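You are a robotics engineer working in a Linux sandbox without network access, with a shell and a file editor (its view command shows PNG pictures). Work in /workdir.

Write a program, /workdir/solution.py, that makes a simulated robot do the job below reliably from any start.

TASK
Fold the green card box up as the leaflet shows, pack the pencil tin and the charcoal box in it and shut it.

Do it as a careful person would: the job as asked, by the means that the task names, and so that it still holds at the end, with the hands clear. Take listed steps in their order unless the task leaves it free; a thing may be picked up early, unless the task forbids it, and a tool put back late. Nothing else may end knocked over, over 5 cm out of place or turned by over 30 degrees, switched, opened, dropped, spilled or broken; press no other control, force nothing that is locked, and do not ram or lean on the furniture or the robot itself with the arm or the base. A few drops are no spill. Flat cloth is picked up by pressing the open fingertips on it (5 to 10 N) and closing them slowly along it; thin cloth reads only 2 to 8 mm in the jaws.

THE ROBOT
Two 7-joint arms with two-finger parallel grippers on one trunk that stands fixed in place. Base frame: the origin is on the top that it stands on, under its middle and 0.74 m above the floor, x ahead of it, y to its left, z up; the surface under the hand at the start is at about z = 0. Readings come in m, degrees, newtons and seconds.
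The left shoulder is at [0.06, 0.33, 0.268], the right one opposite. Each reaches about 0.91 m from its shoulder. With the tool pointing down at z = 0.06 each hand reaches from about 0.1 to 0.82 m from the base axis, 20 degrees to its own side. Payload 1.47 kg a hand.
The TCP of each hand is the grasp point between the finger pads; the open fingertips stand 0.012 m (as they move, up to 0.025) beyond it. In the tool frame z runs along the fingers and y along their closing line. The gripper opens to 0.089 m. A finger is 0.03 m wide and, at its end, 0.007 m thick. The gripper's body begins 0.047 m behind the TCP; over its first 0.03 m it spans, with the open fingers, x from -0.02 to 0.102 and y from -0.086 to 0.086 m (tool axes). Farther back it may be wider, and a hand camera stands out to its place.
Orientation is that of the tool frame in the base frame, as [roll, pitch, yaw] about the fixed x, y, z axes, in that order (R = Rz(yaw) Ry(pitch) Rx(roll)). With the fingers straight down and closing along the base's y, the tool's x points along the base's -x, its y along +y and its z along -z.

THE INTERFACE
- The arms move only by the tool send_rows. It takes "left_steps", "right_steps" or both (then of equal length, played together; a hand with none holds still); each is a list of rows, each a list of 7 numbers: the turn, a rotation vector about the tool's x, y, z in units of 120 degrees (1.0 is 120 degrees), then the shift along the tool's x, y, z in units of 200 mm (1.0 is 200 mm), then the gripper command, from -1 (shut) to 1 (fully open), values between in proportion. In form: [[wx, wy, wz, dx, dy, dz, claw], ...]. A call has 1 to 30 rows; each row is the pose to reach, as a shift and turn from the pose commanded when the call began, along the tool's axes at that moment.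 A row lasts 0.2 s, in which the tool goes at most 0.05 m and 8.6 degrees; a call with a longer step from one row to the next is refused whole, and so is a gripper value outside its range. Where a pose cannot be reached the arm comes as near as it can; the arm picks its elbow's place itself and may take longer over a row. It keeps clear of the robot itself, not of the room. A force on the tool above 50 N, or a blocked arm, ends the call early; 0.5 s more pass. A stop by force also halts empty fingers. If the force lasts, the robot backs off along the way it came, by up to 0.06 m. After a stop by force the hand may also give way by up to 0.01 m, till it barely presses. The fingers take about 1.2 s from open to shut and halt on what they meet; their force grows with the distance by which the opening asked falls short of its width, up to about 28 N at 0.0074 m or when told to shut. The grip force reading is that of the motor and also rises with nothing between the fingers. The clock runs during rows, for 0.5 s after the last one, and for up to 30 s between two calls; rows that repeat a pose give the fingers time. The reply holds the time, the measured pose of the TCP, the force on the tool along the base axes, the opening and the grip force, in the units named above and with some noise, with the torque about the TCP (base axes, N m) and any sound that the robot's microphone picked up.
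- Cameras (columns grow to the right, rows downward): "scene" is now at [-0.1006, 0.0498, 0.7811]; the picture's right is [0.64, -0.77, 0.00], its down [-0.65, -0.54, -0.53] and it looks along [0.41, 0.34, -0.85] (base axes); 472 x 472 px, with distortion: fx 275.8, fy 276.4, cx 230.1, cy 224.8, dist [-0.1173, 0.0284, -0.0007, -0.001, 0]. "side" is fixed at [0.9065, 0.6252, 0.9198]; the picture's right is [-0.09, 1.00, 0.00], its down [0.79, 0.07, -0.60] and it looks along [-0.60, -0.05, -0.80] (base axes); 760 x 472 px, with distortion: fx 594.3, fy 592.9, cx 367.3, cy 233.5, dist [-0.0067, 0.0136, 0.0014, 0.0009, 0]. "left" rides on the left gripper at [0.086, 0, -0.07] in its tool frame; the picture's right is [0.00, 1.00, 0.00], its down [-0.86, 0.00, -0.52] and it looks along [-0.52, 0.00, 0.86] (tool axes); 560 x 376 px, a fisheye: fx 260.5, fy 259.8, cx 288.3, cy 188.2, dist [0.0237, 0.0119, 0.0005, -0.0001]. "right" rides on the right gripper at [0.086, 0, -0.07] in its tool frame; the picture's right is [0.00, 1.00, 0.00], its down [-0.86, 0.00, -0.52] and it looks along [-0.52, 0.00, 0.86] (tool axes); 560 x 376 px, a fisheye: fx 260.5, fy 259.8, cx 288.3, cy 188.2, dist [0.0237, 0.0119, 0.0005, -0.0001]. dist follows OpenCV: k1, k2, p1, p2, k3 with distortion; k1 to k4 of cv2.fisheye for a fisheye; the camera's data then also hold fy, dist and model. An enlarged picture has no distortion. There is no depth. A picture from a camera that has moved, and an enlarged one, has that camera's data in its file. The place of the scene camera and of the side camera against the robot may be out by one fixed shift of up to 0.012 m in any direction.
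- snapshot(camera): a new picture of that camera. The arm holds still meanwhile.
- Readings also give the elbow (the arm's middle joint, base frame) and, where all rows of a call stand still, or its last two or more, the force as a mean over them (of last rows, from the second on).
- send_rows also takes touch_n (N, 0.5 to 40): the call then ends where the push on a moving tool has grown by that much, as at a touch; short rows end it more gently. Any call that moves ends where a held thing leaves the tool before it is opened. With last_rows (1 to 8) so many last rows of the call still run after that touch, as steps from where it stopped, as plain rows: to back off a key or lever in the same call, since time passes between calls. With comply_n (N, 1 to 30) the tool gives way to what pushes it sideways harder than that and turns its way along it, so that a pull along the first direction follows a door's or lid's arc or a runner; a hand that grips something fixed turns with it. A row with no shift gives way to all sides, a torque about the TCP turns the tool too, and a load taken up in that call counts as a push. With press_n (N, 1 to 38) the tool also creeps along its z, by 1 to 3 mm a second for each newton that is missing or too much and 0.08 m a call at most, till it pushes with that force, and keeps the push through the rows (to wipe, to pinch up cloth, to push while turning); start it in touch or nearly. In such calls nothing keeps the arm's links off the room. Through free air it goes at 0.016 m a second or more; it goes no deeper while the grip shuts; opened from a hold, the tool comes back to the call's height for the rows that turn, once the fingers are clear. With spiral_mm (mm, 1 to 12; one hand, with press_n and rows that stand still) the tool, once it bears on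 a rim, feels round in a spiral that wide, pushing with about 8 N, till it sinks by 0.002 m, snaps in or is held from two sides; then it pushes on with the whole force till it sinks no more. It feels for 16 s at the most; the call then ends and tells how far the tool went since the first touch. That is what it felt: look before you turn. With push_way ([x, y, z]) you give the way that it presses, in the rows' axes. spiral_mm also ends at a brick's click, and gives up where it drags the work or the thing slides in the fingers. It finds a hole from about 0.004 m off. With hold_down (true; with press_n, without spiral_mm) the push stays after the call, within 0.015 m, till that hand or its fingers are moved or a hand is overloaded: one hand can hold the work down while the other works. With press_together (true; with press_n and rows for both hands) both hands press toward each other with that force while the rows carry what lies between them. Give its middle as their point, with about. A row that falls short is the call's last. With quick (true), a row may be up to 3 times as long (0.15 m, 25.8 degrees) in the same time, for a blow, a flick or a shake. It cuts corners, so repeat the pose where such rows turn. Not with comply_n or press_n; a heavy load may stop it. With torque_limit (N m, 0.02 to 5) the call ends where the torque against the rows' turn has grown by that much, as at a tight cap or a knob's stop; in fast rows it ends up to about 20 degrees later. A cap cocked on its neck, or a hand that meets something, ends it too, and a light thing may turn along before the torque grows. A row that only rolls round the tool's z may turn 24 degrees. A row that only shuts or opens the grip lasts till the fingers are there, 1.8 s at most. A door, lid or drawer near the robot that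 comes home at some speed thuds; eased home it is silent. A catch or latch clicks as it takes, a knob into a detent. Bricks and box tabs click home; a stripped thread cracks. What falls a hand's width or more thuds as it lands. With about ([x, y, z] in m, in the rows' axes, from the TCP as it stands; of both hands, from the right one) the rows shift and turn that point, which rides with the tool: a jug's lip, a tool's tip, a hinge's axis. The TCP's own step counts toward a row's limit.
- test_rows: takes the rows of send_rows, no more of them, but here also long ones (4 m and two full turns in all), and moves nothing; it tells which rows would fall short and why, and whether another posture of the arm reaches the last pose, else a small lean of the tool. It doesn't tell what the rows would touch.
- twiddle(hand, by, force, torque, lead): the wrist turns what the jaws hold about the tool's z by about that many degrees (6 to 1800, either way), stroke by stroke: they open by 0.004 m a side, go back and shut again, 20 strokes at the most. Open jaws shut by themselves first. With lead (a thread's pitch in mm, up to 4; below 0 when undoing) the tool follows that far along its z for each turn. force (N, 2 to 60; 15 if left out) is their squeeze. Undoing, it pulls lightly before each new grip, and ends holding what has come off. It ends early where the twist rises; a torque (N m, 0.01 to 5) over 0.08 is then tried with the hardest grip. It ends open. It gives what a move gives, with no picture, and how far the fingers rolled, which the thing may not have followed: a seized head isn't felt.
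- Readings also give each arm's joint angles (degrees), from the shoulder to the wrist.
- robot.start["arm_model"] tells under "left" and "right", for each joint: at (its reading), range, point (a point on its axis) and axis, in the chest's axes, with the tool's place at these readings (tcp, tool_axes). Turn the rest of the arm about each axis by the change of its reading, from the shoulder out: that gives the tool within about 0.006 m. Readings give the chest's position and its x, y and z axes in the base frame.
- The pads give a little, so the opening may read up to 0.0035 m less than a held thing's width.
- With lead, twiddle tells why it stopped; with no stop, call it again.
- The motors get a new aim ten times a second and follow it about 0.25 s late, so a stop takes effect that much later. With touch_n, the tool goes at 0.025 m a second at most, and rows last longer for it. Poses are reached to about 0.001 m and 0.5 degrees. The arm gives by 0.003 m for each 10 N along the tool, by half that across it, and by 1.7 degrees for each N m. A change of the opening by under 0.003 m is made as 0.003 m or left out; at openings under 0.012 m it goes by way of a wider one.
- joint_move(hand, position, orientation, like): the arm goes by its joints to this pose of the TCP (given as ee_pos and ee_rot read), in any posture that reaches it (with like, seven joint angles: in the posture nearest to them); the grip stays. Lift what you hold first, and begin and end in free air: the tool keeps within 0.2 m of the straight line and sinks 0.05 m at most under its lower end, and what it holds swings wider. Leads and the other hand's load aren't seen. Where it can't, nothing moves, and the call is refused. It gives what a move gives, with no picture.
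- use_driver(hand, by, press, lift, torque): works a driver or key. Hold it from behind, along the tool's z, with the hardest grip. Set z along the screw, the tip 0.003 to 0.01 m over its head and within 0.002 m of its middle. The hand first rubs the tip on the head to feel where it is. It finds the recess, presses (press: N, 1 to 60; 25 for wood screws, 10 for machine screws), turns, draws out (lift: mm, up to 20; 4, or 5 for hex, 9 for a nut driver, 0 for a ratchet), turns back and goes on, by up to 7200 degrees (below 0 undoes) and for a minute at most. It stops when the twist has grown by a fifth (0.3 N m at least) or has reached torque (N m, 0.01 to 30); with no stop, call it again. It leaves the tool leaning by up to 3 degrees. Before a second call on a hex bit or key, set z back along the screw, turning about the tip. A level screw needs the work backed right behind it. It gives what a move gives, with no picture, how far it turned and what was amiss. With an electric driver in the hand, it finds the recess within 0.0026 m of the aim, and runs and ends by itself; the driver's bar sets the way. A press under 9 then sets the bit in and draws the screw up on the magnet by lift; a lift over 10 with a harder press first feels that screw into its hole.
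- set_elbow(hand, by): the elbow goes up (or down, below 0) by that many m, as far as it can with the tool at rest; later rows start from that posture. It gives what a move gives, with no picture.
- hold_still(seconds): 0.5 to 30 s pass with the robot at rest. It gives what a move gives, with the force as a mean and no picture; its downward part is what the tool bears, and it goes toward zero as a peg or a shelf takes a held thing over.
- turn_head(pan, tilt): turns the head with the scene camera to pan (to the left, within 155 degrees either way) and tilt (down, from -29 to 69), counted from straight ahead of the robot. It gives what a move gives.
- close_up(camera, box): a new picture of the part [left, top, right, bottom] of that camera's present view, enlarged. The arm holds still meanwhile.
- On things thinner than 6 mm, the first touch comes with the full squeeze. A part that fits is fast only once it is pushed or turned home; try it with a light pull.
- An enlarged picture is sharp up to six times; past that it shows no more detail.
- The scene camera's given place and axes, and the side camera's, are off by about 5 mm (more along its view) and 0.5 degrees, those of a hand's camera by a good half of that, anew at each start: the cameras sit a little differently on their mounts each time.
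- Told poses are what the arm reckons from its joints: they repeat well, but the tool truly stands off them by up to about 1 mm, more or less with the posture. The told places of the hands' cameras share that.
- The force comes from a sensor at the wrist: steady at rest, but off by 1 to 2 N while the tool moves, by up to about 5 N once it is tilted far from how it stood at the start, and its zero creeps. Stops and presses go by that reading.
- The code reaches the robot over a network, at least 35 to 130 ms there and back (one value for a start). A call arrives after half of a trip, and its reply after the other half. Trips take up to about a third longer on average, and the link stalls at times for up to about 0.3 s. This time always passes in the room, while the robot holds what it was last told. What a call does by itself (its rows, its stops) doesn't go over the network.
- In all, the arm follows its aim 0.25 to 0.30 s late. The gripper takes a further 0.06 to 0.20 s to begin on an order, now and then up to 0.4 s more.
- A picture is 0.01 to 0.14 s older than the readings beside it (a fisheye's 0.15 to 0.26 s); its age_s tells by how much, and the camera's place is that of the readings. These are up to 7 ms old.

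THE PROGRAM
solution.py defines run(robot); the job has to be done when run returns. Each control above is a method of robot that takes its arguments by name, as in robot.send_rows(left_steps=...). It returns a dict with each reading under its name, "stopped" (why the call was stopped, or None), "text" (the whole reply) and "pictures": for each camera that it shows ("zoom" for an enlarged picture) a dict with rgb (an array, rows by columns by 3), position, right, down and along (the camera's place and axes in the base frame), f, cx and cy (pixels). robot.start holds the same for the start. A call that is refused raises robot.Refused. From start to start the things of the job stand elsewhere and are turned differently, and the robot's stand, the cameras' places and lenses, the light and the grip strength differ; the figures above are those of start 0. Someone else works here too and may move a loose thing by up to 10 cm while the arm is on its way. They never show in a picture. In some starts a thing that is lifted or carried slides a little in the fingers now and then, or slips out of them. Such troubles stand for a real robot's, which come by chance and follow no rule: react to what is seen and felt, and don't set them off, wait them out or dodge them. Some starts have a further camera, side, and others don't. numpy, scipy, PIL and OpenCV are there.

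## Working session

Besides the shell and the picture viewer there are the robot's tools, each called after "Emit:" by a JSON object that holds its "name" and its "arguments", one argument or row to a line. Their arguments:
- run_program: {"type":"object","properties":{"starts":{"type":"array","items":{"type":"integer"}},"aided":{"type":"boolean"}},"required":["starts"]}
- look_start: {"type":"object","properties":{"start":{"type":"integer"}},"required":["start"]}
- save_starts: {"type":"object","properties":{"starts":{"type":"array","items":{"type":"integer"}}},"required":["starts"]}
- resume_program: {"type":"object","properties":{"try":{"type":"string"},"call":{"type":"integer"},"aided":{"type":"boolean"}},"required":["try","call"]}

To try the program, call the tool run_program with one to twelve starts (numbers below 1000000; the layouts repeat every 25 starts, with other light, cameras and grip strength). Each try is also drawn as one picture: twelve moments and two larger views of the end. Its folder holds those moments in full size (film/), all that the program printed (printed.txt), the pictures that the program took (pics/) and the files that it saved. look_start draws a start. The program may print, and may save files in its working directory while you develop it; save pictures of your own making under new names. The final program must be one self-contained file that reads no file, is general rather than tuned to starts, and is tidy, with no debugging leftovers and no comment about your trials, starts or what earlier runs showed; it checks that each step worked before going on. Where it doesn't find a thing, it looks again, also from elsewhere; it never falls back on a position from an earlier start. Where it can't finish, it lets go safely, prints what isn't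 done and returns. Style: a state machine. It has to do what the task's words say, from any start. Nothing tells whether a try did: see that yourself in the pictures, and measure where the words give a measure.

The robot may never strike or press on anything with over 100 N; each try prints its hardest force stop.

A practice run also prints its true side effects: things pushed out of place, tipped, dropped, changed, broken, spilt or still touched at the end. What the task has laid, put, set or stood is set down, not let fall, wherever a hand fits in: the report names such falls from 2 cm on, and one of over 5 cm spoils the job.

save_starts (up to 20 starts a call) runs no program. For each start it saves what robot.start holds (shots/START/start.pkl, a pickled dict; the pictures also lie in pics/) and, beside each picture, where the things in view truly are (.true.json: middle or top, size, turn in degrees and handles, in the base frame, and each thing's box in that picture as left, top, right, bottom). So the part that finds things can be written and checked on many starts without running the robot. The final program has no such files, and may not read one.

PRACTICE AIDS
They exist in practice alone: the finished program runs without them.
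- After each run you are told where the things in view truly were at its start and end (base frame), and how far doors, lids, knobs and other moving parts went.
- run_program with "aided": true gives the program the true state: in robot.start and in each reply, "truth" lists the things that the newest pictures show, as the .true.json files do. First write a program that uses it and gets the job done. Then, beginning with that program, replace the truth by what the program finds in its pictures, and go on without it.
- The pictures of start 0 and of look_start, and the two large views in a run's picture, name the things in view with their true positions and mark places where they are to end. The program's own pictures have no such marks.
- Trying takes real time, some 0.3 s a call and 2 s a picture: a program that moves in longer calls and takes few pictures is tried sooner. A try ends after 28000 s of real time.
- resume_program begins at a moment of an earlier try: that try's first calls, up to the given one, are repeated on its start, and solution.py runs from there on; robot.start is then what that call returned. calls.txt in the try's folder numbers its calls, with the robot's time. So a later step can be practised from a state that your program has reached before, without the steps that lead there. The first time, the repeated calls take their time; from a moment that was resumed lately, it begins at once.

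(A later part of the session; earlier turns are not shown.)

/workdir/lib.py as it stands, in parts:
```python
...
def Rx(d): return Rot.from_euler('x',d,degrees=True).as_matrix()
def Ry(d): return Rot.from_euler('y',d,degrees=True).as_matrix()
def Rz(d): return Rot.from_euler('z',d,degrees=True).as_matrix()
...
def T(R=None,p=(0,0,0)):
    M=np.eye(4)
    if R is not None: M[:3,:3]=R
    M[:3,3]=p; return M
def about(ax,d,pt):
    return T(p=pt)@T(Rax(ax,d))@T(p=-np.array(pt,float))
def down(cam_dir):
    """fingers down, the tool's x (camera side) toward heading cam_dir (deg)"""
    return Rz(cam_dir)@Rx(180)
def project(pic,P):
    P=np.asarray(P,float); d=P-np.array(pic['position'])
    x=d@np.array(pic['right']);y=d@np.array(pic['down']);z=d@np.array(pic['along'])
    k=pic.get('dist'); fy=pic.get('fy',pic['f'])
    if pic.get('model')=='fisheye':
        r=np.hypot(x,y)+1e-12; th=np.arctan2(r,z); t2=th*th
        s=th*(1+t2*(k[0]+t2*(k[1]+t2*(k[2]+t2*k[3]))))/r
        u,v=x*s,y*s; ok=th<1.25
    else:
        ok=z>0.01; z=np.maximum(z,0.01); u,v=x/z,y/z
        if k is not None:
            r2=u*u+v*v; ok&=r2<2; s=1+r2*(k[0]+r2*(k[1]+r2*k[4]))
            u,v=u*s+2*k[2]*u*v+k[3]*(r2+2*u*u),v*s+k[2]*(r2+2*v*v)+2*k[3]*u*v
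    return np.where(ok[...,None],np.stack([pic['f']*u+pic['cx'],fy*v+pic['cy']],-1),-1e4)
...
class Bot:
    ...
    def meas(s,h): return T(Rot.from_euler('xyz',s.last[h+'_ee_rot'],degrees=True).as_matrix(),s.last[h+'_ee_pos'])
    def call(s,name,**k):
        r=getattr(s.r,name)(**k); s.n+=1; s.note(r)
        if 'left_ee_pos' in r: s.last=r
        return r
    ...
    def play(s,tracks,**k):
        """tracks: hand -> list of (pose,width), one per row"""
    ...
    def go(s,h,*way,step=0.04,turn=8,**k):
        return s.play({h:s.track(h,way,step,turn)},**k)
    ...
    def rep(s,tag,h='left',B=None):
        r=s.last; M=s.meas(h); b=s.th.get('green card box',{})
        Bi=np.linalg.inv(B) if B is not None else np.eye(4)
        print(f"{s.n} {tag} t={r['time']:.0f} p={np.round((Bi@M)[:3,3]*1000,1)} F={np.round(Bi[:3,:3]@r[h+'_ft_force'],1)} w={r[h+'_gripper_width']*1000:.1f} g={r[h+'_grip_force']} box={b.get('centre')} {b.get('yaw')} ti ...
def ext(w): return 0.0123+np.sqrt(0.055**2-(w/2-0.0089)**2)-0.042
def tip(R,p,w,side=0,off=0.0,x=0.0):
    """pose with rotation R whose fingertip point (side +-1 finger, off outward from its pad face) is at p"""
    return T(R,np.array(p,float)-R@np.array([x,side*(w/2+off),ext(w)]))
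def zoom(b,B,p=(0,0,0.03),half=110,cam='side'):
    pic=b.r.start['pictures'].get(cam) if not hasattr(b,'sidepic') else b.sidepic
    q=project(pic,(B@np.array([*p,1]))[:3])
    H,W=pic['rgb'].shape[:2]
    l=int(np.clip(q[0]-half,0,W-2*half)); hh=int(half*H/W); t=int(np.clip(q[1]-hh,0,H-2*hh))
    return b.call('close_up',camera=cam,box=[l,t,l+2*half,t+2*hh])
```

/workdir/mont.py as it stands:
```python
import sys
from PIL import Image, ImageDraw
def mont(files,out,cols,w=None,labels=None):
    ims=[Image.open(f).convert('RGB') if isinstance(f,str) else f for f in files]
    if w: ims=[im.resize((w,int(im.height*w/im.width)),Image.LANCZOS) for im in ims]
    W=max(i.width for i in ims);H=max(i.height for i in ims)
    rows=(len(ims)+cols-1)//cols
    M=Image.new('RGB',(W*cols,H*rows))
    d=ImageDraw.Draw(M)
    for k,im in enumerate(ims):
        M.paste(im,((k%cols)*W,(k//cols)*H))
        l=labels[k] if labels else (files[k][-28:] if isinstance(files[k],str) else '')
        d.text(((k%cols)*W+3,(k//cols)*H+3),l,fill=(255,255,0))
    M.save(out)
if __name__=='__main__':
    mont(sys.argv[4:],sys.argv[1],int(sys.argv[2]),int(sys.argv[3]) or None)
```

Emit:
{"name": "run_program", "arguments": {
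  "starts": [10],
  "aided": true
}}

```text
start 10: the program ran to its end; ended at 26 s after 19 calls; force stops 0; side effects: none; picture: runs/006_start10/film.png
truly, at the start (base frame, m): green card box middle [0.368, 0.472, 0.002], turned 168.0 degrees; pencil tin middle [0.614, 0.692, 0.009], turned -17.0 degrees; green card box inside top [0.368, 0.47, 0.003], turned 168.0 degrees; charcoal box middle [0.121, 0.204, 0.009], turned -1.0 degrees; green card box lid flap middle [0.303, 0.175, 0.002], turned to 0.0 degrees (shut 90.0, open 0.0); green card box left lid wing middle [0.422, 0.244, 0.002], turned to 0.0 degrees (shut 90.0, open 0.0); green card box front wall middle [0.391, 0.575, 0.002], turned to -0.0 degrees (shut 90.0, open 0.0); green card box wall top middle [0.397, 0.603, 0.002], turned to -0.0 degrees (shut 90.0, open 0.0); green card box right front ear middle [0.282, 0.6, 0.002], turned to -0.0 degrees (shut 90.0, open 0.0); green card box right side middle [0.259, 0.495, 0.002], turned to 0.0 degrees (shut 90.0, open 0.0); green card box inner wall middle [0.402, 0.629, 0.002], turned to 0.0 degrees (shut 90.0, open 0.0); green card box left front ear middle [0.499, 0.553, 0.002], turned to -0.0 degrees (shut 90.0, open 0.0); green card box left side middle [0.477, 0.448, 0.002], turned to 0.0 degrees (shut 90.0, open 0.0); green card box lid middle [0.324, 0.269, 0.002], turned to 0.0 degrees (shut 90.0, open 0.0); green card box back wall middle [0.345, 0.368, 0.002], turned to -0.0 degrees (shut 90.0, open 0.0); green card box leaflet middle [0.694, 0.276, 0.133], turned -121.0 degrees
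truly, at the end (base frame, m): green card box middle [0.376, 0.471, 0.002], turned 168.0 degrees; pencil tin middle [0.614, 0.692, 0.009], turned -17.0 degrees; green card box inside top [0.376, 0.469, 0.003], turned 168.0 degrees; charcoal box middle [0.121, 0.204, 0.009], turned -1.0 degrees; green card box right side middle [0.268, 0.495, 0.006], turned to 9.3 degrees (shut 90.0, open 0.0); green card box right back ear middle [0.246, 0.391, 0.006], turned to 0.0 degrees (shut 90.0, open 0.0); green card box right front ear middle [0.291, 0.6, 0.006], turned to 0.0 degrees (shut 90.0, open 0.0); green card box back wall middle [0.354, 0.367, 0.002], turned to 0.0 degrees (shut 90.0, open 0.0); green card box front wall middle [0.399, 0.575, 0.002], turned to 0.3 degrees (shut 90.0, open 0.0); green card box wall top middle [0.405, 0.602, 0.002], turned to -0.0 degrees (shut 90.0, open 0.0); green card box inner wall middle [0.411, 0.629, 0.002], turned to -0.0 degrees (shut 90.0, open 0.0); green card box right lid wing middle [0.233, 0.287, 0.002], turned to 0.0 degrees (shut 90.0, open 0.0); green card box left side middle [0.485, 0.447, 0.002], turned to 0.1 degrees (shut 90.0, open 0.0); green card box lid middle [0.332, 0.269, 0.002], turned to -0.0 degrees (shut 90.0, open 0.0); green card box left back ear middle [0.462, 0.344, 0.002], turned to 0.2 degrees (shut 90.0, open 0.0); green card box left front ear middle [0.508, 0.552, 0.002], turned to 0.2 degrees (shut 90.0, open 0.0)
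truly, parts that move: green card box lid flap turns from 90 (shut) to 0 (open) degrees: 0 at the start, 0 to 0 on the way, 0 at the end; green card box left lid wing turns from 90 (shut) to 0 (open) degrees: 0 at the start, 0 to 0 on the way, 0 at the end; green card box front wall turns from 90 (shut) to 0 (open) degrees: -0 at the start, -0 to 0.4 on the way, 0.3 at the end; green card box wall top turns from 90 (shut) to 0 (open) degrees: -0 at the start, -0 to -0 on the way, -0 at the end; green card box right front ear turns from 90 (shut) to 0 (open) degrees: -0 at the start, -0 to -0 on the way, 0 at the end; green card box right side turns from 90 (shut) to 0 (open) degrees: 0 at the start, 0 to 28.2 on the way, 9.3 at the end; green card box inner wall turns from 90 (shut) to 0 (open) degrees: 0 at the start, 0 to 0 on the way, -0 at the end; green card box left front ear turns from 90 (shut) to 0 (open) degrees: -0 at the start, -0 to 0.2 on the way, 0.2 at the end
4 press t=6 p=[97.2 -1.2 13.1] F=[ 0.4  2.9 14.5] w=89.7 g=1.2 box=[0.368, 0.472, 0.002] 168.0 tilt=0 |  
5 th 20 phi 10 w 79 t=9 p=[89.4 -1.7 24.5] F=[ 4.7  0.1 12.5] w=78.1 g=11.3 box=[0.371, 0.472, 0.002] 168.0 tilt=0 | RS=16 
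6 wait t=10 p=[89.4 -1.7 24.5] F=[ 4.4  0.4 12.6] w=78.1 g=11.6 box=[0.371, 0.472, 0.002] 168.0 tilt=0 | RS=16 
8 open t=12 p=[93.1 -1.8 20.3] F=[-2.3  0.3  6.2] w=89.7 g=3.7 box=[0.37, 0.472, 0.002] 168.0 tilt=0 | RS=2 
9 up t=12 p=[96.2  0.3 91.3] F=[-0.1  0.4 -0.1] w=88.0 g=0.1 box=[0.369, 0.472, 0.002] 168.0 tilt=0 | RS=2 
12 press t=16 p=[97.4 -1.  13.1] F=[ 0.1  4.7 14. ] w=89.7 g=3.7 box=[0.369, 0.472, 0.002] 168.0 tilt=0 | RS=2 
13 th 35 phi 19 w 76 t=18 p=[84.9 -2.1 30.2] F=[ 6.  -0.4 24.2] w=72.0 g=6.9 box=[0.375, 0.472, 0.002] 168.0 tilt=0 | RS=28 
14 wait t=20 p=[82.6 -1.4 28.7] F=[-1.9  0.4  3.9] w=69.9 g=1.4 box=[0.377, 0.472, 0.002] 168.0 tilt=0 | RS=9 
16 open t=21 p=[92.2 -0.4 25.4] F=[0.2 0.2 2.7] w=88.7 g=0.3 box=[0.376, 0.471, 0.002] 168.0 tilt=0 | RS=9 
17 up t=22 p=[93.1  0.7 97.1] F=[ 0.2  0.2 -0.2] w=88.0 g=0.1 box=[0.376, 0.471, 0.002] 168.0 tilt=0 | RS=9 
18 wait t=26 p=[92.8 -0.1 98.3] F=[-0.   0.2  0.1] w=88.0 g=0.1 box=[0.376, 0.471, 0.002] 168.0 tilt=0 | RS=9
```

```bash
cd /workdir
cat > solution.py <<'E'
import sys; sys.path.insert(0,'/workdir')
from lib import *
def run(robot):
    b=Bot(robot); h='left'
    R0=down(-90)
    sA=1 if (R0@[0,1,0])[0]<0 else -1
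    def getB(): return T(Rz(167.7),[*b.th['green card box']['centre'][:2],0])
    def pose(phi,w,z=0.003,wc=None): return (B@tip(Ry(-phi)@R0,[xa,0,z],w,sA,0.002),w if wc is None else wc)
    def edge(th):
        e=np.array([0.0865+0.0493*np.cos(np.radians(th))+0.0015*np.sin(np.radians(th)),0.0015+0.0493*np.sin(np.radians(th))])-[xa,0.003]
        return e
    z=-0.002
    for xa,PHI in ((0.078,35),(0.07,30),(0.06,25)):
        B=getB(); th0=b.th['right side']['now']
        if th0>42: break
        e=edge(th0); w=e[0]-0.002
        b.go(h,pose(-1,w+0.008,0.05)); b.go(h,pose(-1,w+0.008,0.008))
        b.go(h,pose(-1,w+0.008,z),step=0.003); b.rep('press',h,B)
        tr=[pose(-1,w,z,w-0.003)]*3
        ths=np.arange(th0,120,0.5); E=np.array([edge(t) for t in ths])
        # contact point fixed on pad: height e[1] above A's tip
        for phi in np.arange(4,PHI+1,4):
            c,s=np.cos(np.radians(phi)),np.sin(np.radians(phi))
            k=np.argmin(abs(-E[:,0]*s+E[:,1]*c-e[1])); w=E[k,0]*c+E[k,1]*s-0.002
            tr.append(pose(phi,w,z,w-0.003))
        b.play({h:tr}); b.rep(f'th {ths[k]} phi {phi:.0f} w {w*1000:.0f}',h,B)
        b.go(h,pose(phi,w,0.01,w+0.015),pose(0,w+0.015,0.06));b.rep('up',h,B)
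    # pinch
    B=getB(); xa=0.080; th0=b.th['right side']['now']; w=edge(th0)[0]+0.008
    b.go(h,pose(0,w,0.06),pose(0,w,0.008)); b.go(h,pose(0,w,0.0),step=0.003); b.rep('press',h,B)
    for w in (0.03,0.02,0.008):
        b.go(h,pose(0,w,0.0),None); b.rep('pinch',h,B); print(b.last['left_torque'])
    zoom(b,B)
    b.go(h,pose(0,0.03,0.006),pose(0,0.04,0.07)); b.rep('up',h,B)
    for TH in (100,115,130,145):
        B=getB(); th0=b.th['right side']['now']
        def gp(th,r,w,wc=None): return (B@about([0,-1,0],th-90,[0.0865,0,0.0015])@tip(R0,[0.0865,0,0.0015+r],w),w if wc is None else wc)
        b.go(h,gp(th0,0.07,0.025),gp(th0,0.025,0.025),gp(th0,0.025,0.003,0),None,None); b.rep('grasp',h,B)
        b.call('hold_still',seconds=0.5); print(b.last['left_torque'],b.last['left_ft_force'])
        b.go(h,*[gp(t,0.025,0.003,0) for t in np.linspace(th0,TH,8)[1:]]);b.rep(f'fold {TH}',h,B)
        b.call('hold_still',seconds=0.5); print(b.last['left_torque'],b.last['left_ft_force'])
        b.go(h,*[gp(t,0.025,0.003,0) for t in np.linspace(TH,TH-30,4)[1:]]);b.rep(f'back',h,B)
        b.call('hold_still',seconds=0.5); print(b.last['left_torque'],b.last['left_ft_force'])
        b.go(h,gp(TH-30,0.025,0.03),None,gp(TH-30,0.07,0.03));b.rep(f'free',h,B)
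    b.call('hold_still',seconds=10);b.rep('wait',h,B)
    zoom(b,B)
E
```

```text
(no output)
```

Emit:
{"name": "run_program", "arguments": {
  "starts": [10],
  "aided": true
}}

```text
start 10: the program ran to its end; ended at 96 s after 53 calls; force stops 8, the hardest at 67 N; side effects: none; picture: runs/007_start10/film.png
truly, at the start (base frame, m): green card box middle [0.368, 0.472, 0.002], turned 168.0 degrees; pencil tin middle [0.614, 0.692, 0.009], turned -17.0 degrees; green card box inside top [0.368, 0.47, 0.003], turned 168.0 degrees; charcoal box middle [0.121, 0.204, 0.009], turned -1.0 degrees; green card box lid flap middle [0.303, 0.175, 0.002], turned to 0.0 degrees (shut 90.0, open 0.0); green card box left lid wing middle [0.422, 0.244, 0.002], turned to 0.0 degrees (shut 90.0, open 0.0); green card box front wall middle [0.391, 0.575, 0.002], turned to -0.0 degrees (shut 90.0, open 0.0); green card box wall top middle [0.397, 0.603, 0.002], turned to -0.0 degrees (shut 90.0, open 0.0); green card box right front ear middle [0.282, 0.6, 0.002], turned to -0.0 degrees (shut 90.0, open 0.0); green card box right side middle [0.259, 0.495, 0.002], turned to 0.0 degrees (shut 90.0, open 0.0); green card box inner wall middle [0.402, 0.629, 0.002], turned to 0.0 degrees (shut 90.0, open 0.0); green card box left front ear middle [0.499, 0.553, 0.002], turned to -0.0 degrees (shut 90.0, open 0.0); green card box left side middle [0.477, 0.448, 0.002], turned to 0.0 degrees (shut 90.0, open 0.0); green card box lid middle [0.324, 0.269, 0.002], turned to 0.0 degrees (shut 90.0, open 0.0); green card box back wall middle [0.345, 0.368, 0.002], turned to -0.0 degrees (shut 90.0, open 0.0); green card box leaflet middle [0.694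, 0.276, 0.133], turned -121.0 degrees
truly, at the end (base frame, m): green card box middle [0.389, 0.469, 0.002], turned 168.0 degrees; pencil tin middle [0.614, 0.692, 0.009], turned -17.0 degrees; green card box inside top [0.389, 0.467, 0.003], turned 168.0 degrees; charcoal box middle [0.121, 0.204, 0.009], turned -1.0 degrees; green card box right side middle [0.28, 0.492, 0.003], turned to 2.7 degrees (shut 90.0, open 0.0); green card box front wall middle [0.411, 0.573, 0.002], turned to 0.1 degrees (shut 90.0, open 0.0); green card box back wall middle [0.367, 0.365, 0.002], turned to -0.0 degrees (shut 90.0, open 0.0); green card box right back ear middle [0.259, 0.388, 0.003], turned to 0.8 degrees (shut 90.0, open 0.0); green card box right front ear middle [0.302, 0.597, 0.003], turned to 0.2 degrees (shut 90.0, open 0.0); green card box wall top middle [0.417, 0.6, 0.002], turned to -0.0 degrees (shut 90.0, open 0.0); green card box left side middle [0.498, 0.446, 0.002], turned to 0.0 degrees (shut 90.0, open 0.0); green card box inner wall middle [0.422, 0.627, 0.002], turned to -0.0 degrees (shut 90.0, open 0.0); green card box left back ear middle [0.476, 0.343, 0.002], turned to 0.0 degrees (shut 90.0, open 0.0); green card box left front ear middle [0.52, 0.551, 0.002], turned to 0.1 degrees (shut 90.0, open 0.0); green card box lid middle [0.346, 0.266, 0.002], turned to 0.0 degrees (shut 90.0, open 0.0); green card box right lid wing middle [0.247, 0.284, 0.002], turned to 0.1 degrees (shut 90.0, open 0.0)
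truly, parts that move: green card box lid flap turns from 90 (shut) to 0 (open) degrees: 0 at the start, 0 to 0 on the way, 0 at the end; green card box left lid wing turns from 90 (shut) to 0 (open) degrees: 0 at the start, 0 to 0 on the way, 0 at the end; green card box front wall turns from 90 (shut) to 0 (open) degrees: -0 at the start, -0 to 0.2 on the way, 0.1 at the end; green card box wall top turns from 90 (shut) to 0 (open) degrees: -0 at the start, -0 to -0 on the way, -0 at the end; green card box right front ear turns from 90 (shut) to 0 (open) degrees: -0 at the start, -0 to 0.2 on the way, 0.2 at the end; green card box right side turns from 90 (shut) to 0 (open) degrees: 0 at the start, 0 to 3 on the way, 2.7 at the end; green card box inner wall turns from 90 (shut) to 0 (open) degrees: 0 at the start, 0 to 0 on the way, -0 at the end; green card box left front ear turns from 90 (shut) to 0 (open) degrees: -0 at the start, -0 to 0.1 on the way, 0.1 at the end
t=52 p=[158.9  -2.2  37.1] F=[-0.8  0.1  0. ] w=10.1 g=0.0 box=[0.389, 0.469, 0.002] 168.0 tilt=0 | RBE=1 RS=3 stopped in row 2 (left hand): the force on the tool passed its limit at 50 N (the readings are from after the stop); the commanded pose is now the measured one
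[0.06, 0.15, 0.05] [2.1, -0.7, 2.5]
35 back t=56 p=[91.1  0.6 52.1] F=[0.3 0.3 0.3] w=0.0 g=21.2 box=[0.389, 0.469, 0.002] 168.0 tilt=0 | RBE=1 RS=3 
[0.06, 0.01, 0.0] [0.1, -0.3, 0.2]
37 free t=60 p=[95.   0.7 97. ] F=[0.1 0.3 0.4] w=30.0 g=0.0 box=[0.389, 0.469, 0.002] 168.0 tilt=0 | RBE=1 RS=3 
38 grasp t=62 p=[154.6  -0.6  36.1] F=[-0.7 -0.2  1.9] w=26.8 g=0.0 box=[0.389, 0.469, 0.002] 168.0 tilt=0 | RBE=1 RS=3 stopped in row 10 (left hand): the force on the tool passed its limit at 50 N (the readings are from after the stop); the commanded pose is now the measured one
[0.04, 0.21, -0.01] [0.6, -0.1, 1.9]
40 fold 130 t=64 p=[153.6  -0.8  36.2] F=[-0.5 -0.3  0.1] w=26.4 g=0.0 box=[0.389, 0.469, 0.002] 168.0 tilt=0 | RBE=1 RS=3 stopped in row 2 (left hand): the force on the tool passed its limit at 50 N (the readings are from after the stop); the commanded pose is now the measured one
[0.02, 0.1, -0.04] [1.0, 0.1, 0.2]
42 back t=69 p=[77.4  0.6 50.6] F=[-0.   0.1  0.3] w=0.0 g=23.0 box=[0.389, 0.469, 0.002] 168.0 tilt=0 | RBE=1 RS=3 
[0.06, -0.05, -0.02] [-0.3, -0.4, 0.2]
44 free t=72 p=[69.7 -0.6 95.3] F=[ 0.2  0.  -0.4] w=30.0 g=0.0 box=[0.389, 0.469, 0.002] 168.0 tilt=0 | RBE=1 RS=3 
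45 grasp t=75 p=[154.7   1.4  37. ] F=[-0.9  0.8  1.9] w=25.3 g=0.0 box=[0.389, 0.469, 0.002] 168.0 tilt=0 | RBE=1 RS=3 stopped in row 12 (left hand): the force on the tool passed its limit at 67 N (the readings are from after the stop); the commanded pose is now the measured one
[0.02, 0.12, 0.06] [0.2, -0.9, 1.0]
47 fold 145 t=77 p=[154.2   1.1  37. ] F=[-0.7  0.   0.4] w=4.0 g=0.0 box=[0.389, 0.469, 0.002] 168.0 tilt=0 | RBE=1 RS=3 stopped in row 2 (left hand): the force on the tool passed its limit at 50 N (the readings are from after the stop); the commanded pose is now the measured one
[0.05, 0.13, 0.0] [1.4, -0.3, 1.1]
49 back t=82 p=[65.1 -0.4 46.1] F=[0.2 0.5 0.1] w=0.0 g=21.5 box=[0.389, 0.469, 0.002] 168.0 tilt=0 | RBE=1 RS=3 
[0.05, -0.03, -0.04] [-0.1, -0.4, 0.1]
51 free t=86 p=[46.3  0.1 87.8] F=[ 0.3  0.3 -0.2] w=30.0 g=0.0 box=[0.389, 0.469, 0.002] 168.0 tilt=0 | RBE=1 RS=3 
52 wait t=96 p=[46.6 -0.1 87.5] F=[ 0.4  0.2 -0.3] w=30.0 g=0.1 box=[0.389, 0.469, 0.002] 168.0 tilt=0 | RBE=1 RS=3
```

```bash
cd /workdir; cat $(ls -d runs/* | tail -1)/printed.txt | head -32
```

```text
4 press t=6 p=[111.   -1.1  21.3] F=[-1.5  3.2  9.9] w=64.8 g=2.4 box=[0.368, 0.472, 0.002] 168.0 tilt=0 |  
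5 th 37.5 phi 32 w 54 t=9 p=[95.1 -1.4 31.9] F=[0.6 0.6 1.9] w=51.7 g=0.1 box=[0.366, 0.473, 0.002] 168.0 tilt=0 |  stopped in row 9 (left hand): the held thing left the tool; the commanded pose is now the measured one
6 up t=11 p=[114.6  -0.3  78.1] F=[0.2 0.1 0. ] w=69.5 g=0.0 box=[0.367, 0.473, 0.002] 168.0 tilt=0 |  
9 press t=15 p=[106.8  -0.4  18.8] F=[-1.4  3.9 10.4] w=73.9 g=3.9 box=[0.367, 0.474, 0.002] 168.0 tilt=0 |  
10 th 37.5 phi 28 w 61 t=18 p=[87.8 -0.3 31.9] F=[-0.2 -0.6  2.2] w=57.6 g=0.0 box=[0.364, 0.475, 0.002] 168.0 tilt=0 |  
11 up t=20 p=[109.9   0.6  76.6] F=[0.1 0.2 0.3] w=75.6 g=0.0 box=[0.364, 0.474, 0.002] 168.0 tilt=0 |  
14 press t=24 p=[101.5  -0.6  15.7] F=[-0.1  3.4 11.1] w=83.6 g=4.5 box=[0.364, 0.474, 0.002] 168.0 tilt=0 |  
15 th 37.1 phi 24 w 70 t=26 p=[86.6 -1.5 30. ] F=[0.9 1.1 1.4] w=78.1 g=0.1 box=[0.364, 0.474, 0.002] 168.0 tilt=0 | RS=3 stopped in row 9 (left hand): the held thing left the tool; the commanded pose is now the measured one
16 up t=28 p=[104.9  -0.6  73.1] F=[-0.6  0.2 -0.3] w=85.7 g=0.0 box=[0.362, 0.475, 0.002] 168.0 tilt=0 | RS=3 
18 press t=31 p=[113.1  -0.2  22.1] F=[-1.   2.2  6.3] w=64.4 g=1.9 box=[0.362, 0.475, 0.002] 168.0 tilt=0 | RS=3 
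19 pinch t=33 p=[97.1 -0.9 28.1] F=[3.7 1.  9.5] w=31.2 g=5.2 box=[0.384, 0.469, 0.002] 168.0 tilt=0 | RS=3 
[0.05, -0.18, 0.0]
20 pinch t=34 p=[92.1 -1.1 28. ] F=[2.2 1.  9. ] w=20.7 g=2.2 box=[0.389, 0.469, 0.002] 168.0 tilt=0 |  
[0.01, 0.08, -0.05]
21 pinch t=35 p=[86.5 -0.5 27.9] F=[ 4.7  1.1 12.3] w=8.0 g=1.2 box=[0.392, 0.467, 0.002] 167.0 tilt=0 | RBE=1 
[0.04, 0.15, 0.02]
23 up t=36 p=[102.5  -0.4  93.9] F=[-0.3  0.3  0.3] w=39.5 g=0.1 box=[0.389, 0.469, 0.002] 168.0 tilt=0 | RBE=1 RS=3 
24 grasp t=39 p=[164.2  -0.   34.1] F=[-2.1 -0.5  0.5] w=27.6 g=0.0 box=[0.389, 0.469, 0.002] 168.0 tilt=0 | RBE=1 RS=3 stopped in row 10 (left hand): the force on the tool passed its limit at 50 N (the readings are from after the stop); the commanded pose is now the measured one
[0.02, 0.11, 0.02] [0.4, -0.4, 0.7]
26 fold 100 t=40 p=[164.1  -0.9  34.5] F=[-1.1  0.3  0. ] w=17.7 g=0.0 box=[0.389, 0.469, 0.002] 168.0 tilt=0 | RBE=1 RS=3 stopped in row 2 (left hand): the force on the tool passed its limit at 50 N (the readings are from after the stop); the commanded pose is now the measured one
[0.04, 0.14, 0.01] [0.7, -0.4, 0.8]
28 back t=45 p=[103.6   0.3  48.3] F=[ 0.  -0.1  0.3] w=0.0 g=23.1 box=[0.389, 0.469, 0.002] 168.0 tilt=0 | RBE=1 RS=3 
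[0.01, 0.03, 0.0] [0.1, 0.0, 0.2]
30 free t=48 p=[119.6  -0.2  90.3] F=[-0.4  0.3  0.1] w=30.0 g=0.0 box=[0.389, 0.469, 0.002] 168.0 tilt=0 | RBE=1 RS=3 
31 grasp t=50 p=[159.8  -1.4  37.8] F=[-1.   0.3  0.1] w=26.8 g=0.1 box=[0.389, 0.469, 0.002] 168.0 tilt=0 | RBE=1 RS=3 stopped in row 8 (left hand): the force on the tool passed its limit at 50 N (the readings are from after the stop); the commanded pose is now the measured one
[0.04, 0.12, 0.06] [0.7, -0.8, 0.8]
33 fold 115 t=52 p=[158.9  -2.2  37.1] F=[-0.8  0.1  0. ] w=10.1 g=0.0 box=[0.389, 0.469, 0.002] 168.0 tilt=0 | RBE=1 RS=3 stopped in row 2 (left hand): the force on the tool passed its limit at 50 N (the readings are from after the stop); the commanded pose is now the measured one
[0.06, 0.15, 0.05] [2.1, -0.7, 2.5]
35 back t=56 p=[91.1  0.6 52.1] F=[0.3 0.3 0.3] w=0.0 g=21.2 box=[0.389, 0.469, 0.002] 168.0 tilt=0 | RBE=1 RS=3 
[0.06, 0.01, 0.0] [0.1, -0.3, 0.2]
37 free t=60 p=[95.   0.7 97. ] F=[0.1 0.3 0.4] w=30.0 g=0.0 box=[0.389, 0.469, 0.002] 168.0 tilt=0 | RBE=1 RS=3 
38 grasp t=62 p=[154.6  -0.6  36.1] F=[-0.7 -0.2  1.9] w=26.8 g=0.0 box=[0.389, 0.469, 0.002] 168.0 tilt=0 | RBE=1 RS=3 stopped in row 10 (left hand): the force on the tool passed its limit at 50 N (the readings are from after the stop); the commanded pose is now the measured one
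```

```bash
cd /workdir; python3 - <<'E'
s=open('solution.py').read()
a=s.index("    z=-0.002"); c=s.index("    # pinch")
s=s[:a]+'''    z=-0.002
    for xa,PHI in ((0.068,32),(0.06,28),(0.055,24),(0.055,24)):
        B=getB(); th0=b.th['right side']['now']
        if th0>40: break
        e=edge(th0); w=e[0]-0.002
        b.go(h,pose(-1.5,w+0.005,0.05)); b.go(h,pose(-1.5,w+0.005,0.008))
        b.go(h,pose(-1.5,w+0.005,z),step=0.003); b.rep('press',h,B)
        tr=[pose(-1.5,w-0.002,z,w-0.006)]*2
        ths=np.arange(th0,120,0.5); E=np.array([edge(t) for t in ths])
        for phi in np.arange(4,PHI+1,4):
            c,s=np.cos(np.radians(phi)),np.sin(np.radians(phi))
            k=np.argmin(abs(-E[:,0]*s+E[:,1]*c-e[1])); w=E[k,0]*c+E[k,1]*s-0.002-0.002-phi*0.0001
            tr.append(pose(phi,w,z,w-0.004))
        b.play({h:tr}); b.rep(f'th {ths[k]} phi {phi:.0f} w {w*1000:.0f}',h,B)
        b.go(h,pose(phi,w+0.015,0.01),pose(0,w+0.015,0.06));b.rep('up',h,B)
    if b.th['right side']['now']<30: return
'''+s[c:]
s=s.replace("        def gp(","        if th0<45: return\n        def gp(")
open('solution.py','w').write(s)
E
```

```text
(no output)
```

Emit:
{"name": "run_program", "arguments": {
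  "starts": [10],
  "aided": true
}}

```text
start 10: the program ran to its end; ended at 35 s after 21 calls; force stops 0; side effects: none; picture: runs/008_start10/film.png
truly, at the start (base frame, m): green card box middle [0.368, 0.472, 0.002], turned 168.0 degrees; pencil tin middle [0.614, 0.692, 0.009], turned -17.0 degrees; green card box inside top [0.368, 0.47, 0.003], turned 168.0 degrees; charcoal box middle [0.121, 0.204, 0.009], turned -1.0 degrees; green card box lid flap middle [0.303, 0.175, 0.002], turned to 0.0 degrees (shut 90.0, open 0.0); green card box left lid wing middle [0.422, 0.244, 0.002], turned to 0.0 degrees (shut 90.0, open 0.0); green card box front wall middle [0.391, 0.575, 0.002], turned to -0.0 degrees (shut 90.0, open 0.0); green card box wall top middle [0.397, 0.603, 0.002], turned to -0.0 degrees (shut 90.0, open 0.0); green card box right front ear middle [0.282, 0.6, 0.002], turned to -0.0 degrees (shut 90.0, open 0.0); green card box right side middle [0.259, 0.495, 0.002], turned to 0.0 degrees (shut 90.0, open 0.0); green card box inner wall middle [0.402, 0.629, 0.002], turned to 0.0 degrees (shut 90.0, open 0.0); green card box left front ear middle [0.499, 0.553, 0.002], turned to -0.0 degrees (shut 90.0, open 0.0); green card box left side middle [0.477, 0.448, 0.002], turned to 0.0 degrees (shut 90.0, open 0.0); green card box lid middle [0.324, 0.269, 0.002], turned to 0.0 degrees (shut 90.0, open 0.0); green card box back wall middle [0.345, 0.368, 0.002], turned to -0.0 degrees (shut 90.0, open 0.0); green card box leaflet middle [0.694, 0.276, 0.133], turned -121.0 degrees
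truly, at the end (base frame, m): green card box middle [0.421, 0.458, 0.002], turned 167.0 degrees; pencil tin middle [0.614, 0.692, 0.009], turned -17.0 degrees; green card box inside top [0.42, 0.456, 0.003], turned 167.0 degrees; charcoal box middle [0.121, 0.204, 0.009], turned -1.0 degrees; green card box right side middle [0.314, 0.483, 0.011], turned to 21.3 degrees (shut 90.0, open 0.0); green card box right back ear middle [0.29, 0.38, 0.01], turned to 0.0 degrees (shut 90.0, open 0.0); green card box right front ear middle [0.339, 0.587, 0.01], turned to -0.0 degrees (shut 90.0, open 0.0); green card box back wall middle [0.397, 0.355, 0.002], turned to 0.0 degrees (shut 90.0, open 0.0); green card box front wall middle [0.445, 0.562, 0.002], turned to 0.0 degrees (shut 90.0, open 0.0); green card box wall top middle [0.451, 0.589, 0.002], turned to -0.0 degrees (shut 90.0, open 0.0); green card box inner wall middle [0.457, 0.616, 0.002], turned to -0.0 degrees (shut 90.0, open 0.0); green card box right lid wing middle [0.275, 0.276, 0.002], turned to 0.1 degrees (shut 90.0, open 0.0); green card box left side middle [0.529, 0.433, 0.002], turned to 0.3 degrees (shut 90.0, open 0.0); green card box lid middle [0.374, 0.256, 0.002], turned to -0.0 degrees (shut 90.0, open 0.0); green card box left back ear middle [0.505, 0.33, 0.002], turned to 0.3 degrees (shut 90.0, open 0.0); green card box left front ear middle [0.553, 0.538, 0.002], turned to 0.2 degrees (shut 90.0, open 0.0)
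truly, parts that move: green card box lid flap turns from 90 (shut) to 0 (open) degrees: 0 at the start, 0 to 0 on the way, 0 at the end; green card box left lid wing turns from 90 (shut) to 0 (open) degrees: 0 at the start, 0 to 0 on the way, 0 at the end; green card box front wall turns from 90 (shut) to 0 (open) degrees: -0 at the start, -0 to 0.2 on the way, 0 at the end; green card box wall top turns from 90 (shut) to 0 (open) degrees: -0 at the start, -0 to -0 on the way, -0 at the end; green card box right front ear turns from 90 (shut) to 0 (open) degrees: -0 at the start, -0 to -0 on the way, -0 at the end; green card box right side turns from 90 (shut) to 0 (open) degrees: 0 at the start, 0 to 33.7 on the way, 21.3 at the end; green card box inner wall turns from 90 (shut) to 0 (open) degrees: 0 at the start, 0 to 0 on the way, -0 at the end; green card box left front ear turns from 90 (shut) to 0 (open) degrees: -0 at the start, -0 to 0.2 on the way, 0.2 at the end
4 press t=7 p=[105.   -1.   19.6] F=[ 1.5  2.1 10.5] w=71.6 g=4.4 box=[0.368, 0.472, 0.002] 168.0 tilt=0 |  
5 th 44.0 phi 32 w 57 t=10 p=[81.3 -0.2 33.2] F=[-0.8 -0.7  2.4] w=53.6 g=0.6 box=[0.368, 0.471, 0.002] 168.0 tilt=0 | RS=6 
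6 up t=11 p=[106.2  -0.5  77.8] F=[-0.2 -0.1  0.2] w=71.6 g=0.1 box=[0.368, 0.471, 0.002] 168.0 tilt=0 | RS=6 
9 press t=15 p=[101.   -0.7  16.8] F=[-0.7  4.  12. ] w=80.4 g=5.7 box=[0.368, 0.471, 0.002] 168.0 tilt=0 | RS=6 
10 th 49.4 phi 28 w 63 t=18 p=[78.6 -0.4 32.3] F=[1.  0.1 2.4] w=50.0 g=0.1 box=[0.378, 0.468, 0.002] 168.0 tilt=0 | RS=13 stopped in row 9 (left hand): the held thing left the tool; the commanded pose is now the measured one
11 up t=20 p=[101.    0.7  76.7] F=[ 0.1  0.  -0.2] w=77.1 g=0.1 box=[0.381, 0.467, 0.002] 167.0 tilt=0 | RS=13 
14 press t=23 p=[98.  -0.3 15.3] F=[-0.2  3.5 11.3] w=84.4 g=4.5 box=[0.381, 0.468, 0.002] 167.0 tilt=0 | RS=13 
15 th 53.8 phi 24 w 66 t=26 p=[79.  -0.1 32.3] F=[ 1.5 -0.1  2. ] w=59.7 g=0.0 box=[0.397, 0.464, 0.002] 167.0 tilt=0 | RS=21 stopped in row 8 (left hand): the held thing left the tool; the commanded pose is now the measured one
16 up t=28 p=[97.5  0.1 74.6] F=[-0.1  0.1 -0.2] w=80.8 g=0.0 box=[0.398, 0.464, 0.002] 167.0 tilt=0 | RS=19 
19 press t=31 p=[96.5 -0.1 15.6] F=[ 0.7  4.4 13.1] w=83.2 g=5.8 box=[0.398, 0.464, 0.002] 167.0 tilt=0 | RS=19 
20 th 60.7 phi 24 w 62 t=34 p=[77.3 -0.2 30.4] F=[ 0.9 -0.   1.2] w=53.2 g=3.4 box=[0.419, 0.459, 0.002] 167.0 tilt=0 | RS=34 
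21 up t=35 p=[95.9  0.1 76.2] F=[-0.   0.1  0.1] w=77.5 g=0.1 box=[0.421, 0.458, 0.002] 167.0 tilt=0 | RS=21
```

```bash
cd /workdir; ls runs/006_start10/pics/*zoom.png runs/008_start10/film; python3 mont.py /tmp/a.png 2 700 $(ls runs/006_start10/pics/*zoom.png | head -2)
```

```text
runs/006_start10/pics/008_zoom.png
runs/006_start10/pics/018_zoom.png
runs/006_start10/pics/023_zoom.png

runs/008_start10/film:
00_0s.png
01_5s.png
02_5s.png
03_11s.png
04_18s.png
05_18s.png
06_23s.png
07_23s.png
08_29s.png
09_35s.png
10_35s.png
11_35s.png
```

View /tmp/a.png

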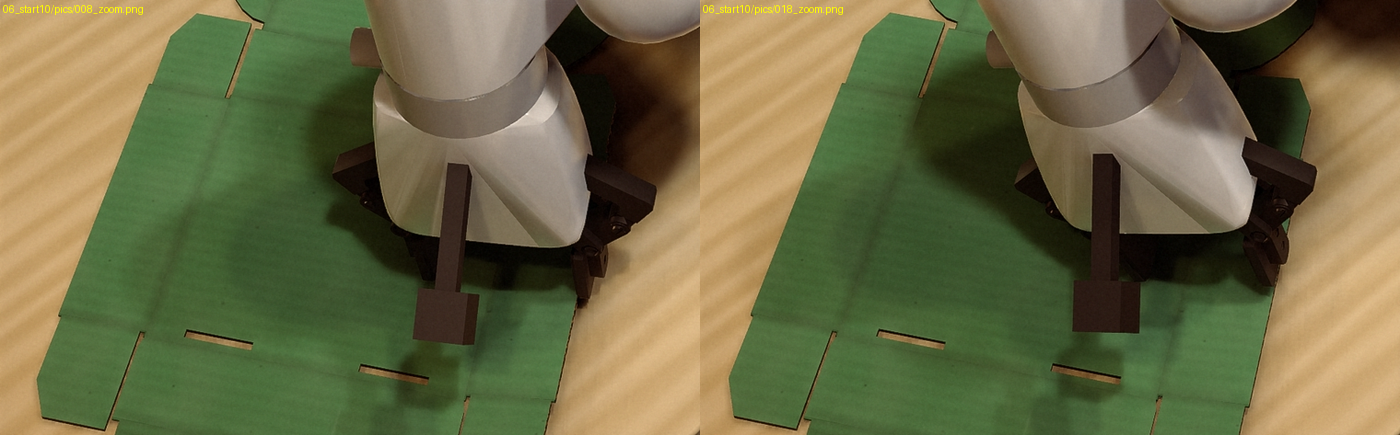

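```bash
cd /workdir; cat > solution.py <<'E'
import sys; sys.path.insert(0,'/workdir')
from lib import *
def run(robot):
    b=Bot(robot); h='left'
    R0=down(-90); sA=1 if (R0@[0,1,0])[0]<0 else -1
    B=T(Rz(167.7),[0.368,0.472,0]); w=0.06
    for name,x,y,z0,phi in (('card',0.03,0,0.003,5),('card',0.03,0,0.003,25),('table',0.03,-0.22,0,25)):
        def pose(z): return (B@tip(Ry(-phi)@R0,[x,y,z],w,sA,0.0),w)
        b.go(h,pose(0.06),pose(z0+0.006)); out=[]
        for d in (-3,-1.5,0,1.5,3,4.5,6,8):
            b.go(h,pose(z0-d/1000)); r=b.last; M=np.linalg.inv(B)@b.meas(h); ww=r['left_gripper_width']
            z=(M@[0,sA*ww/2,ext(ww),1])[2]; F=B[:3,:3].T@r['left_ft_force']
            out.append(f"{d}:z={z*1000:.1f},F={F[0]:.1f}/{F[2]:.1f},w={ww*1000:.1f}")
        print(name,phi,' '.join(out))
        b.go(h,pose(0.06))
    pic=robot.start['pictures']['side']; c=np.array(pic['position']); p=np.array([0.42,0.58,0.25])
    v=(c-p)/np.linalg.norm(c-p); z=np.array([0.6,0.8,-0.8]);z=np.cross(v,np.cross([0,0,-1],v)); z/=np.linalg.norm(z)
    R=np.stack([v,np.cross(z,v),z],1)
    for w in (0.089,0.03):
        b.go(h,(T(R,p),w),None); b.rep('show')
        zoom(b,np.eye(4),p-z*0.04,half=110)
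    zoom(b,np.eye(4),p+z*0.005,half=55)
E
```

```text
(no output)
```

Emit:
{"name": "run_program", "arguments": {
  "starts": [10]
}}

```text
start 10: the program ran to its end; ended at 39 s after 37 calls; force stops 0; side effects: none; picture: runs/009_start10/film.png
truly, at the start (base frame, m): green card box middle [0.368, 0.472, 0.002], turned 168.0 degrees; pencil tin middle [0.614, 0.692, 0.009], turned -17.0 degrees; green card box inside top [0.368, 0.47, 0.003], turned 168.0 degrees; charcoal box middle [0.121, 0.204, 0.009], turned -1.0 degrees; green card box lid flap middle [0.303, 0.175, 0.002], turned to 0.0 degrees (shut 90.0, open 0.0); green card box left lid wing middle [0.422, 0.244, 0.002], turned to 0.0 degrees (shut 90.0, open 0.0); green card box front wall middle [0.391, 0.575, 0.002], turned to -0.0 degrees (shut 90.0, open 0.0); green card box wall top middle [0.397, 0.603, 0.002], turned to -0.0 degrees (shut 90.0, open 0.0); green card box right front ear middle [0.282, 0.6, 0.002], turned to -0.0 degrees (shut 90.0, open 0.0); green card box right side middle [0.259, 0.495, 0.002], turned to 0.0 degrees (shut 90.0, open 0.0); green card box inner wall middle [0.402, 0.629, 0.002], turned to 0.0 degrees (shut 90.0, open 0.0); green card box left front ear middle [0.499, 0.553, 0.002], turned to -0.0 degrees (shut 90.0, open 0.0); green card box left side middle [0.477, 0.448, 0.002], turned to 0.0 degrees (shut 90.0, open 0.0); green card box lid middle [0.324, 0.269, 0.002], turned to 0.0 degrees (shut 90.0, open 0.0); green card box back wall middle [0.345, 0.368, 0.002], turned to -0.0 degrees (shut 90.0, open 0.0); green card box leaflet middle [0.694, 0.276, 0.133], turned -121.0 degrees
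truly, at the end (base frame, m): green card box middle [0.359, 0.474, 0.002], turned 168.0 degrees; pencil tin middle [0.614, 0.692, 0.009], turned -17.0 degrees; green card box inside top [0.359, 0.473, 0.003], turned 168.0 degrees; charcoal box middle [0.121, 0.204, 0.009], turned -1.0 degrees; green card box front wall middle [0.381, 0.578, 0.002], turned to 0.0 degrees (shut 90.0, open 0.0); green card box wall top middle [0.387, 0.606, 0.002], turned to -0.0 degrees (shut 90.0, open 0.0); green card box inner wall middle [0.392, 0.633, 0.002], turned to -0.0 degrees (shut 90.0, open 0.0); green card box left front ear middle [0.49, 0.557, 0.002], turned to 0.0 degrees (shut 90.0, open 0.0); green card box left side middle [0.468, 0.452, 0.002], turned to 0.0 degrees (shut 90.0, open 0.0); green card box right front ear middle [0.272, 0.602, 0.002], turned to 0.0 degrees (shut 90.0, open 0.0); green card box right side middle [0.25, 0.497, 0.002], turned to 0.0 degrees (shut 90.0, open 0.0); green card box back wall middle [0.337, 0.37, 0.002], turned to -0.0 degrees (shut 90.0, open 0.0); green card box left back ear middle [0.446, 0.348, 0.002], turned to 0.0 degrees (shut 90.0, open 0.0); green card box lid flap middle [0.297, 0.177, 0.002], turned to -0.0 degrees (shut 90.0, open 0.0); green card box left lid wing middle [0.415, 0.248, 0.002], turned to 0.0 degrees (shut 90.0, open 0.0); green card box right back ear middle [0.229, 0.394, 0.002], turned to 0.0 degrees (shut 90.0, open 0.0)
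truly, parts that move: green card box lid flap turns from 90 (shut) to 0 (open) degrees: 0 at the start, 0 to 0 on the way, -0 at the end; green card box left lid wing turns from 90 (shut) to 0 (open) degrees: 0 at the start, 0 to 0 on the way, 0 at the end; green card box front wall turns from 90 (shut) to 0 (open) degrees: -0 at the start, -0 to -0 on the way, 0 at the end; green card box wall top turns from 90 (shut) to 0 (open) degrees: -0 at the start, -0 to -0 on the way, -0 at the end; green card box right front ear turns from 90 (shut) to 0 (open) degrees: -0 at the start, -0 to -0 on the way, 0 at the end; green card box right side turns from 90 (shut) to 0 (open) degrees: 0 at the start, 0 to 0 on the way, 0 at the end; green card box inner wall turns from 90 (shut) to 0 (open) degrees: 0 at the start, 0 to 0 on the way, -0 at the end; green card box left front ear turns from 90 (shut) to 0 (open) degrees: -0 at the start, -0 to -0 on the way, 0 at the end
card 5 -3:z=5.9,F=-0.2/-0.1,w=59.7 -1.5:z=4.9,F=-0.3/0.0,w=59.7 0:z=3.4,F=0.2/1.4,w=59.7 1.5:z=2.8,F=-0.2/3.9,w=60.0 3:z=2.5,F=-1.3/5.9,w=60.4 4.5:z=1.9,F=-1.8/7.4,w=60.8 6:z=1.7,F=-2.6/7.9,w=61.2 8:z=0.2,F=-3.3/8.6,w=61.6
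card 25 -3:z=5.7,F=-0.0/-0.1,w=59.7 -1.5:z=5.0,F=0.3/1.1,w=59.7 0:z=4.2,F=-0.7/2.1,w=60.0 1.5:z=2.9,F=-1.4/3.5,w=60.4 3:z=1.7,F=-1.6/3.4,w=60.4 4.5:z=0.1,F=-1.6/2.8,w=60.8 6:z=-1.6,F=-1.9/1.3,w=60.8 8:z=-4.0,F=-1.4/4.4,w=60.8
table 25 -3:z=3.2,F=0.0/-0.4,w=59.7 -1.5:z=2.1,F=-0.0/1.9,w=59.7 0:z=1.3,F=-1.0/2.1,w=60.0 1.5:z=0.8,F=-1.5/3.7,w=60.4 3:z=0.2,F=-2.3/4.6,w=60.4 4.5:z=-1.6,F=-2.5/4.3,w=60.8 6:z=-2.7,F=-2.5/4.5,w=60.8 8:z=-5.5,F=-2.1/3.6,w=61.2
33 show t=36 p=[419.3 579.8 249.5] F=[-0.2 -1.1 -0.2] w=88.3 g=0.0 box=None None tilt=None |  
35 show t=39 p=[419.1 580.2 249.5] F=[ 0.3 -1.2 -0.3] w=30.4 g=0.0 box=None None tilt=None |
```

```bash
cd /workdir; R=$(ls -d runs/* | tail -1); python3 mont.py /tmp/a.png 3 640 $R/pics/*zoom.png
```

```text
(no output)
```

View /tmp/a.png

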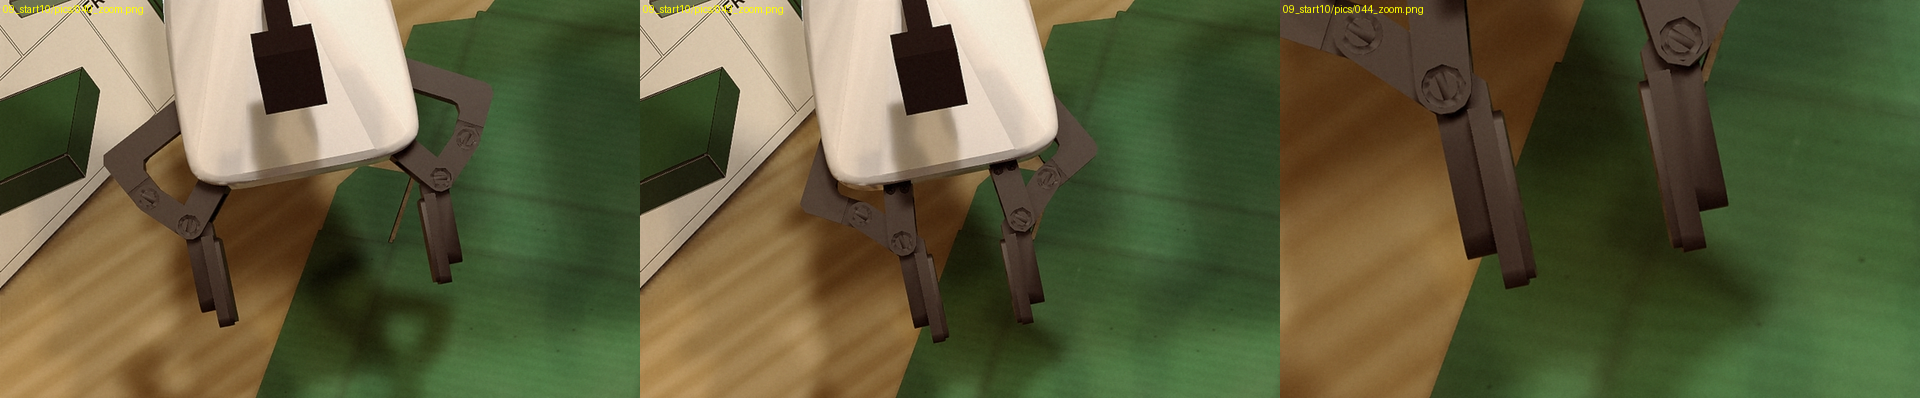

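```bash
cd /workdir; cat > solution.py <<'E'
import sys; sys.path.insert(0,'/workdir')
from lib import *
def run(robot):
    b=Bot(robot); h='left'
    R0=down(-90); sA=1 if (R0@[0,1,0])[0]<0 else -1
    B=T(Rz(167.7),[0.368,0.472,0])
    for name,w,R,xx,pics in (('y25',0.06,Ry(-25)@R0,0,1),('y10 open',0.088,Ry(-10)@R0,0,0),('y25 open',0.088,Ry(-25)@R0,0,0),('y25 shut',0.0,Ry(-25)@R0,0,1),('flat',0.06,R0,0,0),('x25',0.06,Rx(-25)@R0,-0.012,0)):
        def pose(z): return (B@tip(R,[0.0,0,z],w,sA,0.0,xx),w)
        z0=0.003
        b.go(h,pose(0.06),pose(z0+0.006)); out=[]
        if pics: b.call('close_up',camera='left',box=[130,160,450,375])
        for d in (-1.5,1.5,4.5,8,11):
            b.go(h,pose(z0-d/1000)); r=b.last; M=np.linalg.inv(B)@b.meas(h); ww=r['left_gripper_width']
            z=(M@[xx,sA*ww/2,ext(ww),1])[2]; F=B[:3,:3].T@r['left_ft_force']
            out.append(f"{d}:z={z*1000:.1f},F={F[0]:.1f}/{F[2]:.1f},w={ww*1000:.1f}")
            if F[2]>22: break
        if pics: b.call('close_up',camera='left',box=[130,160,450,375])
        print(name,' '.join(out))
        b.go(h,pose(0.06))
E
```

```text
(no output)
```

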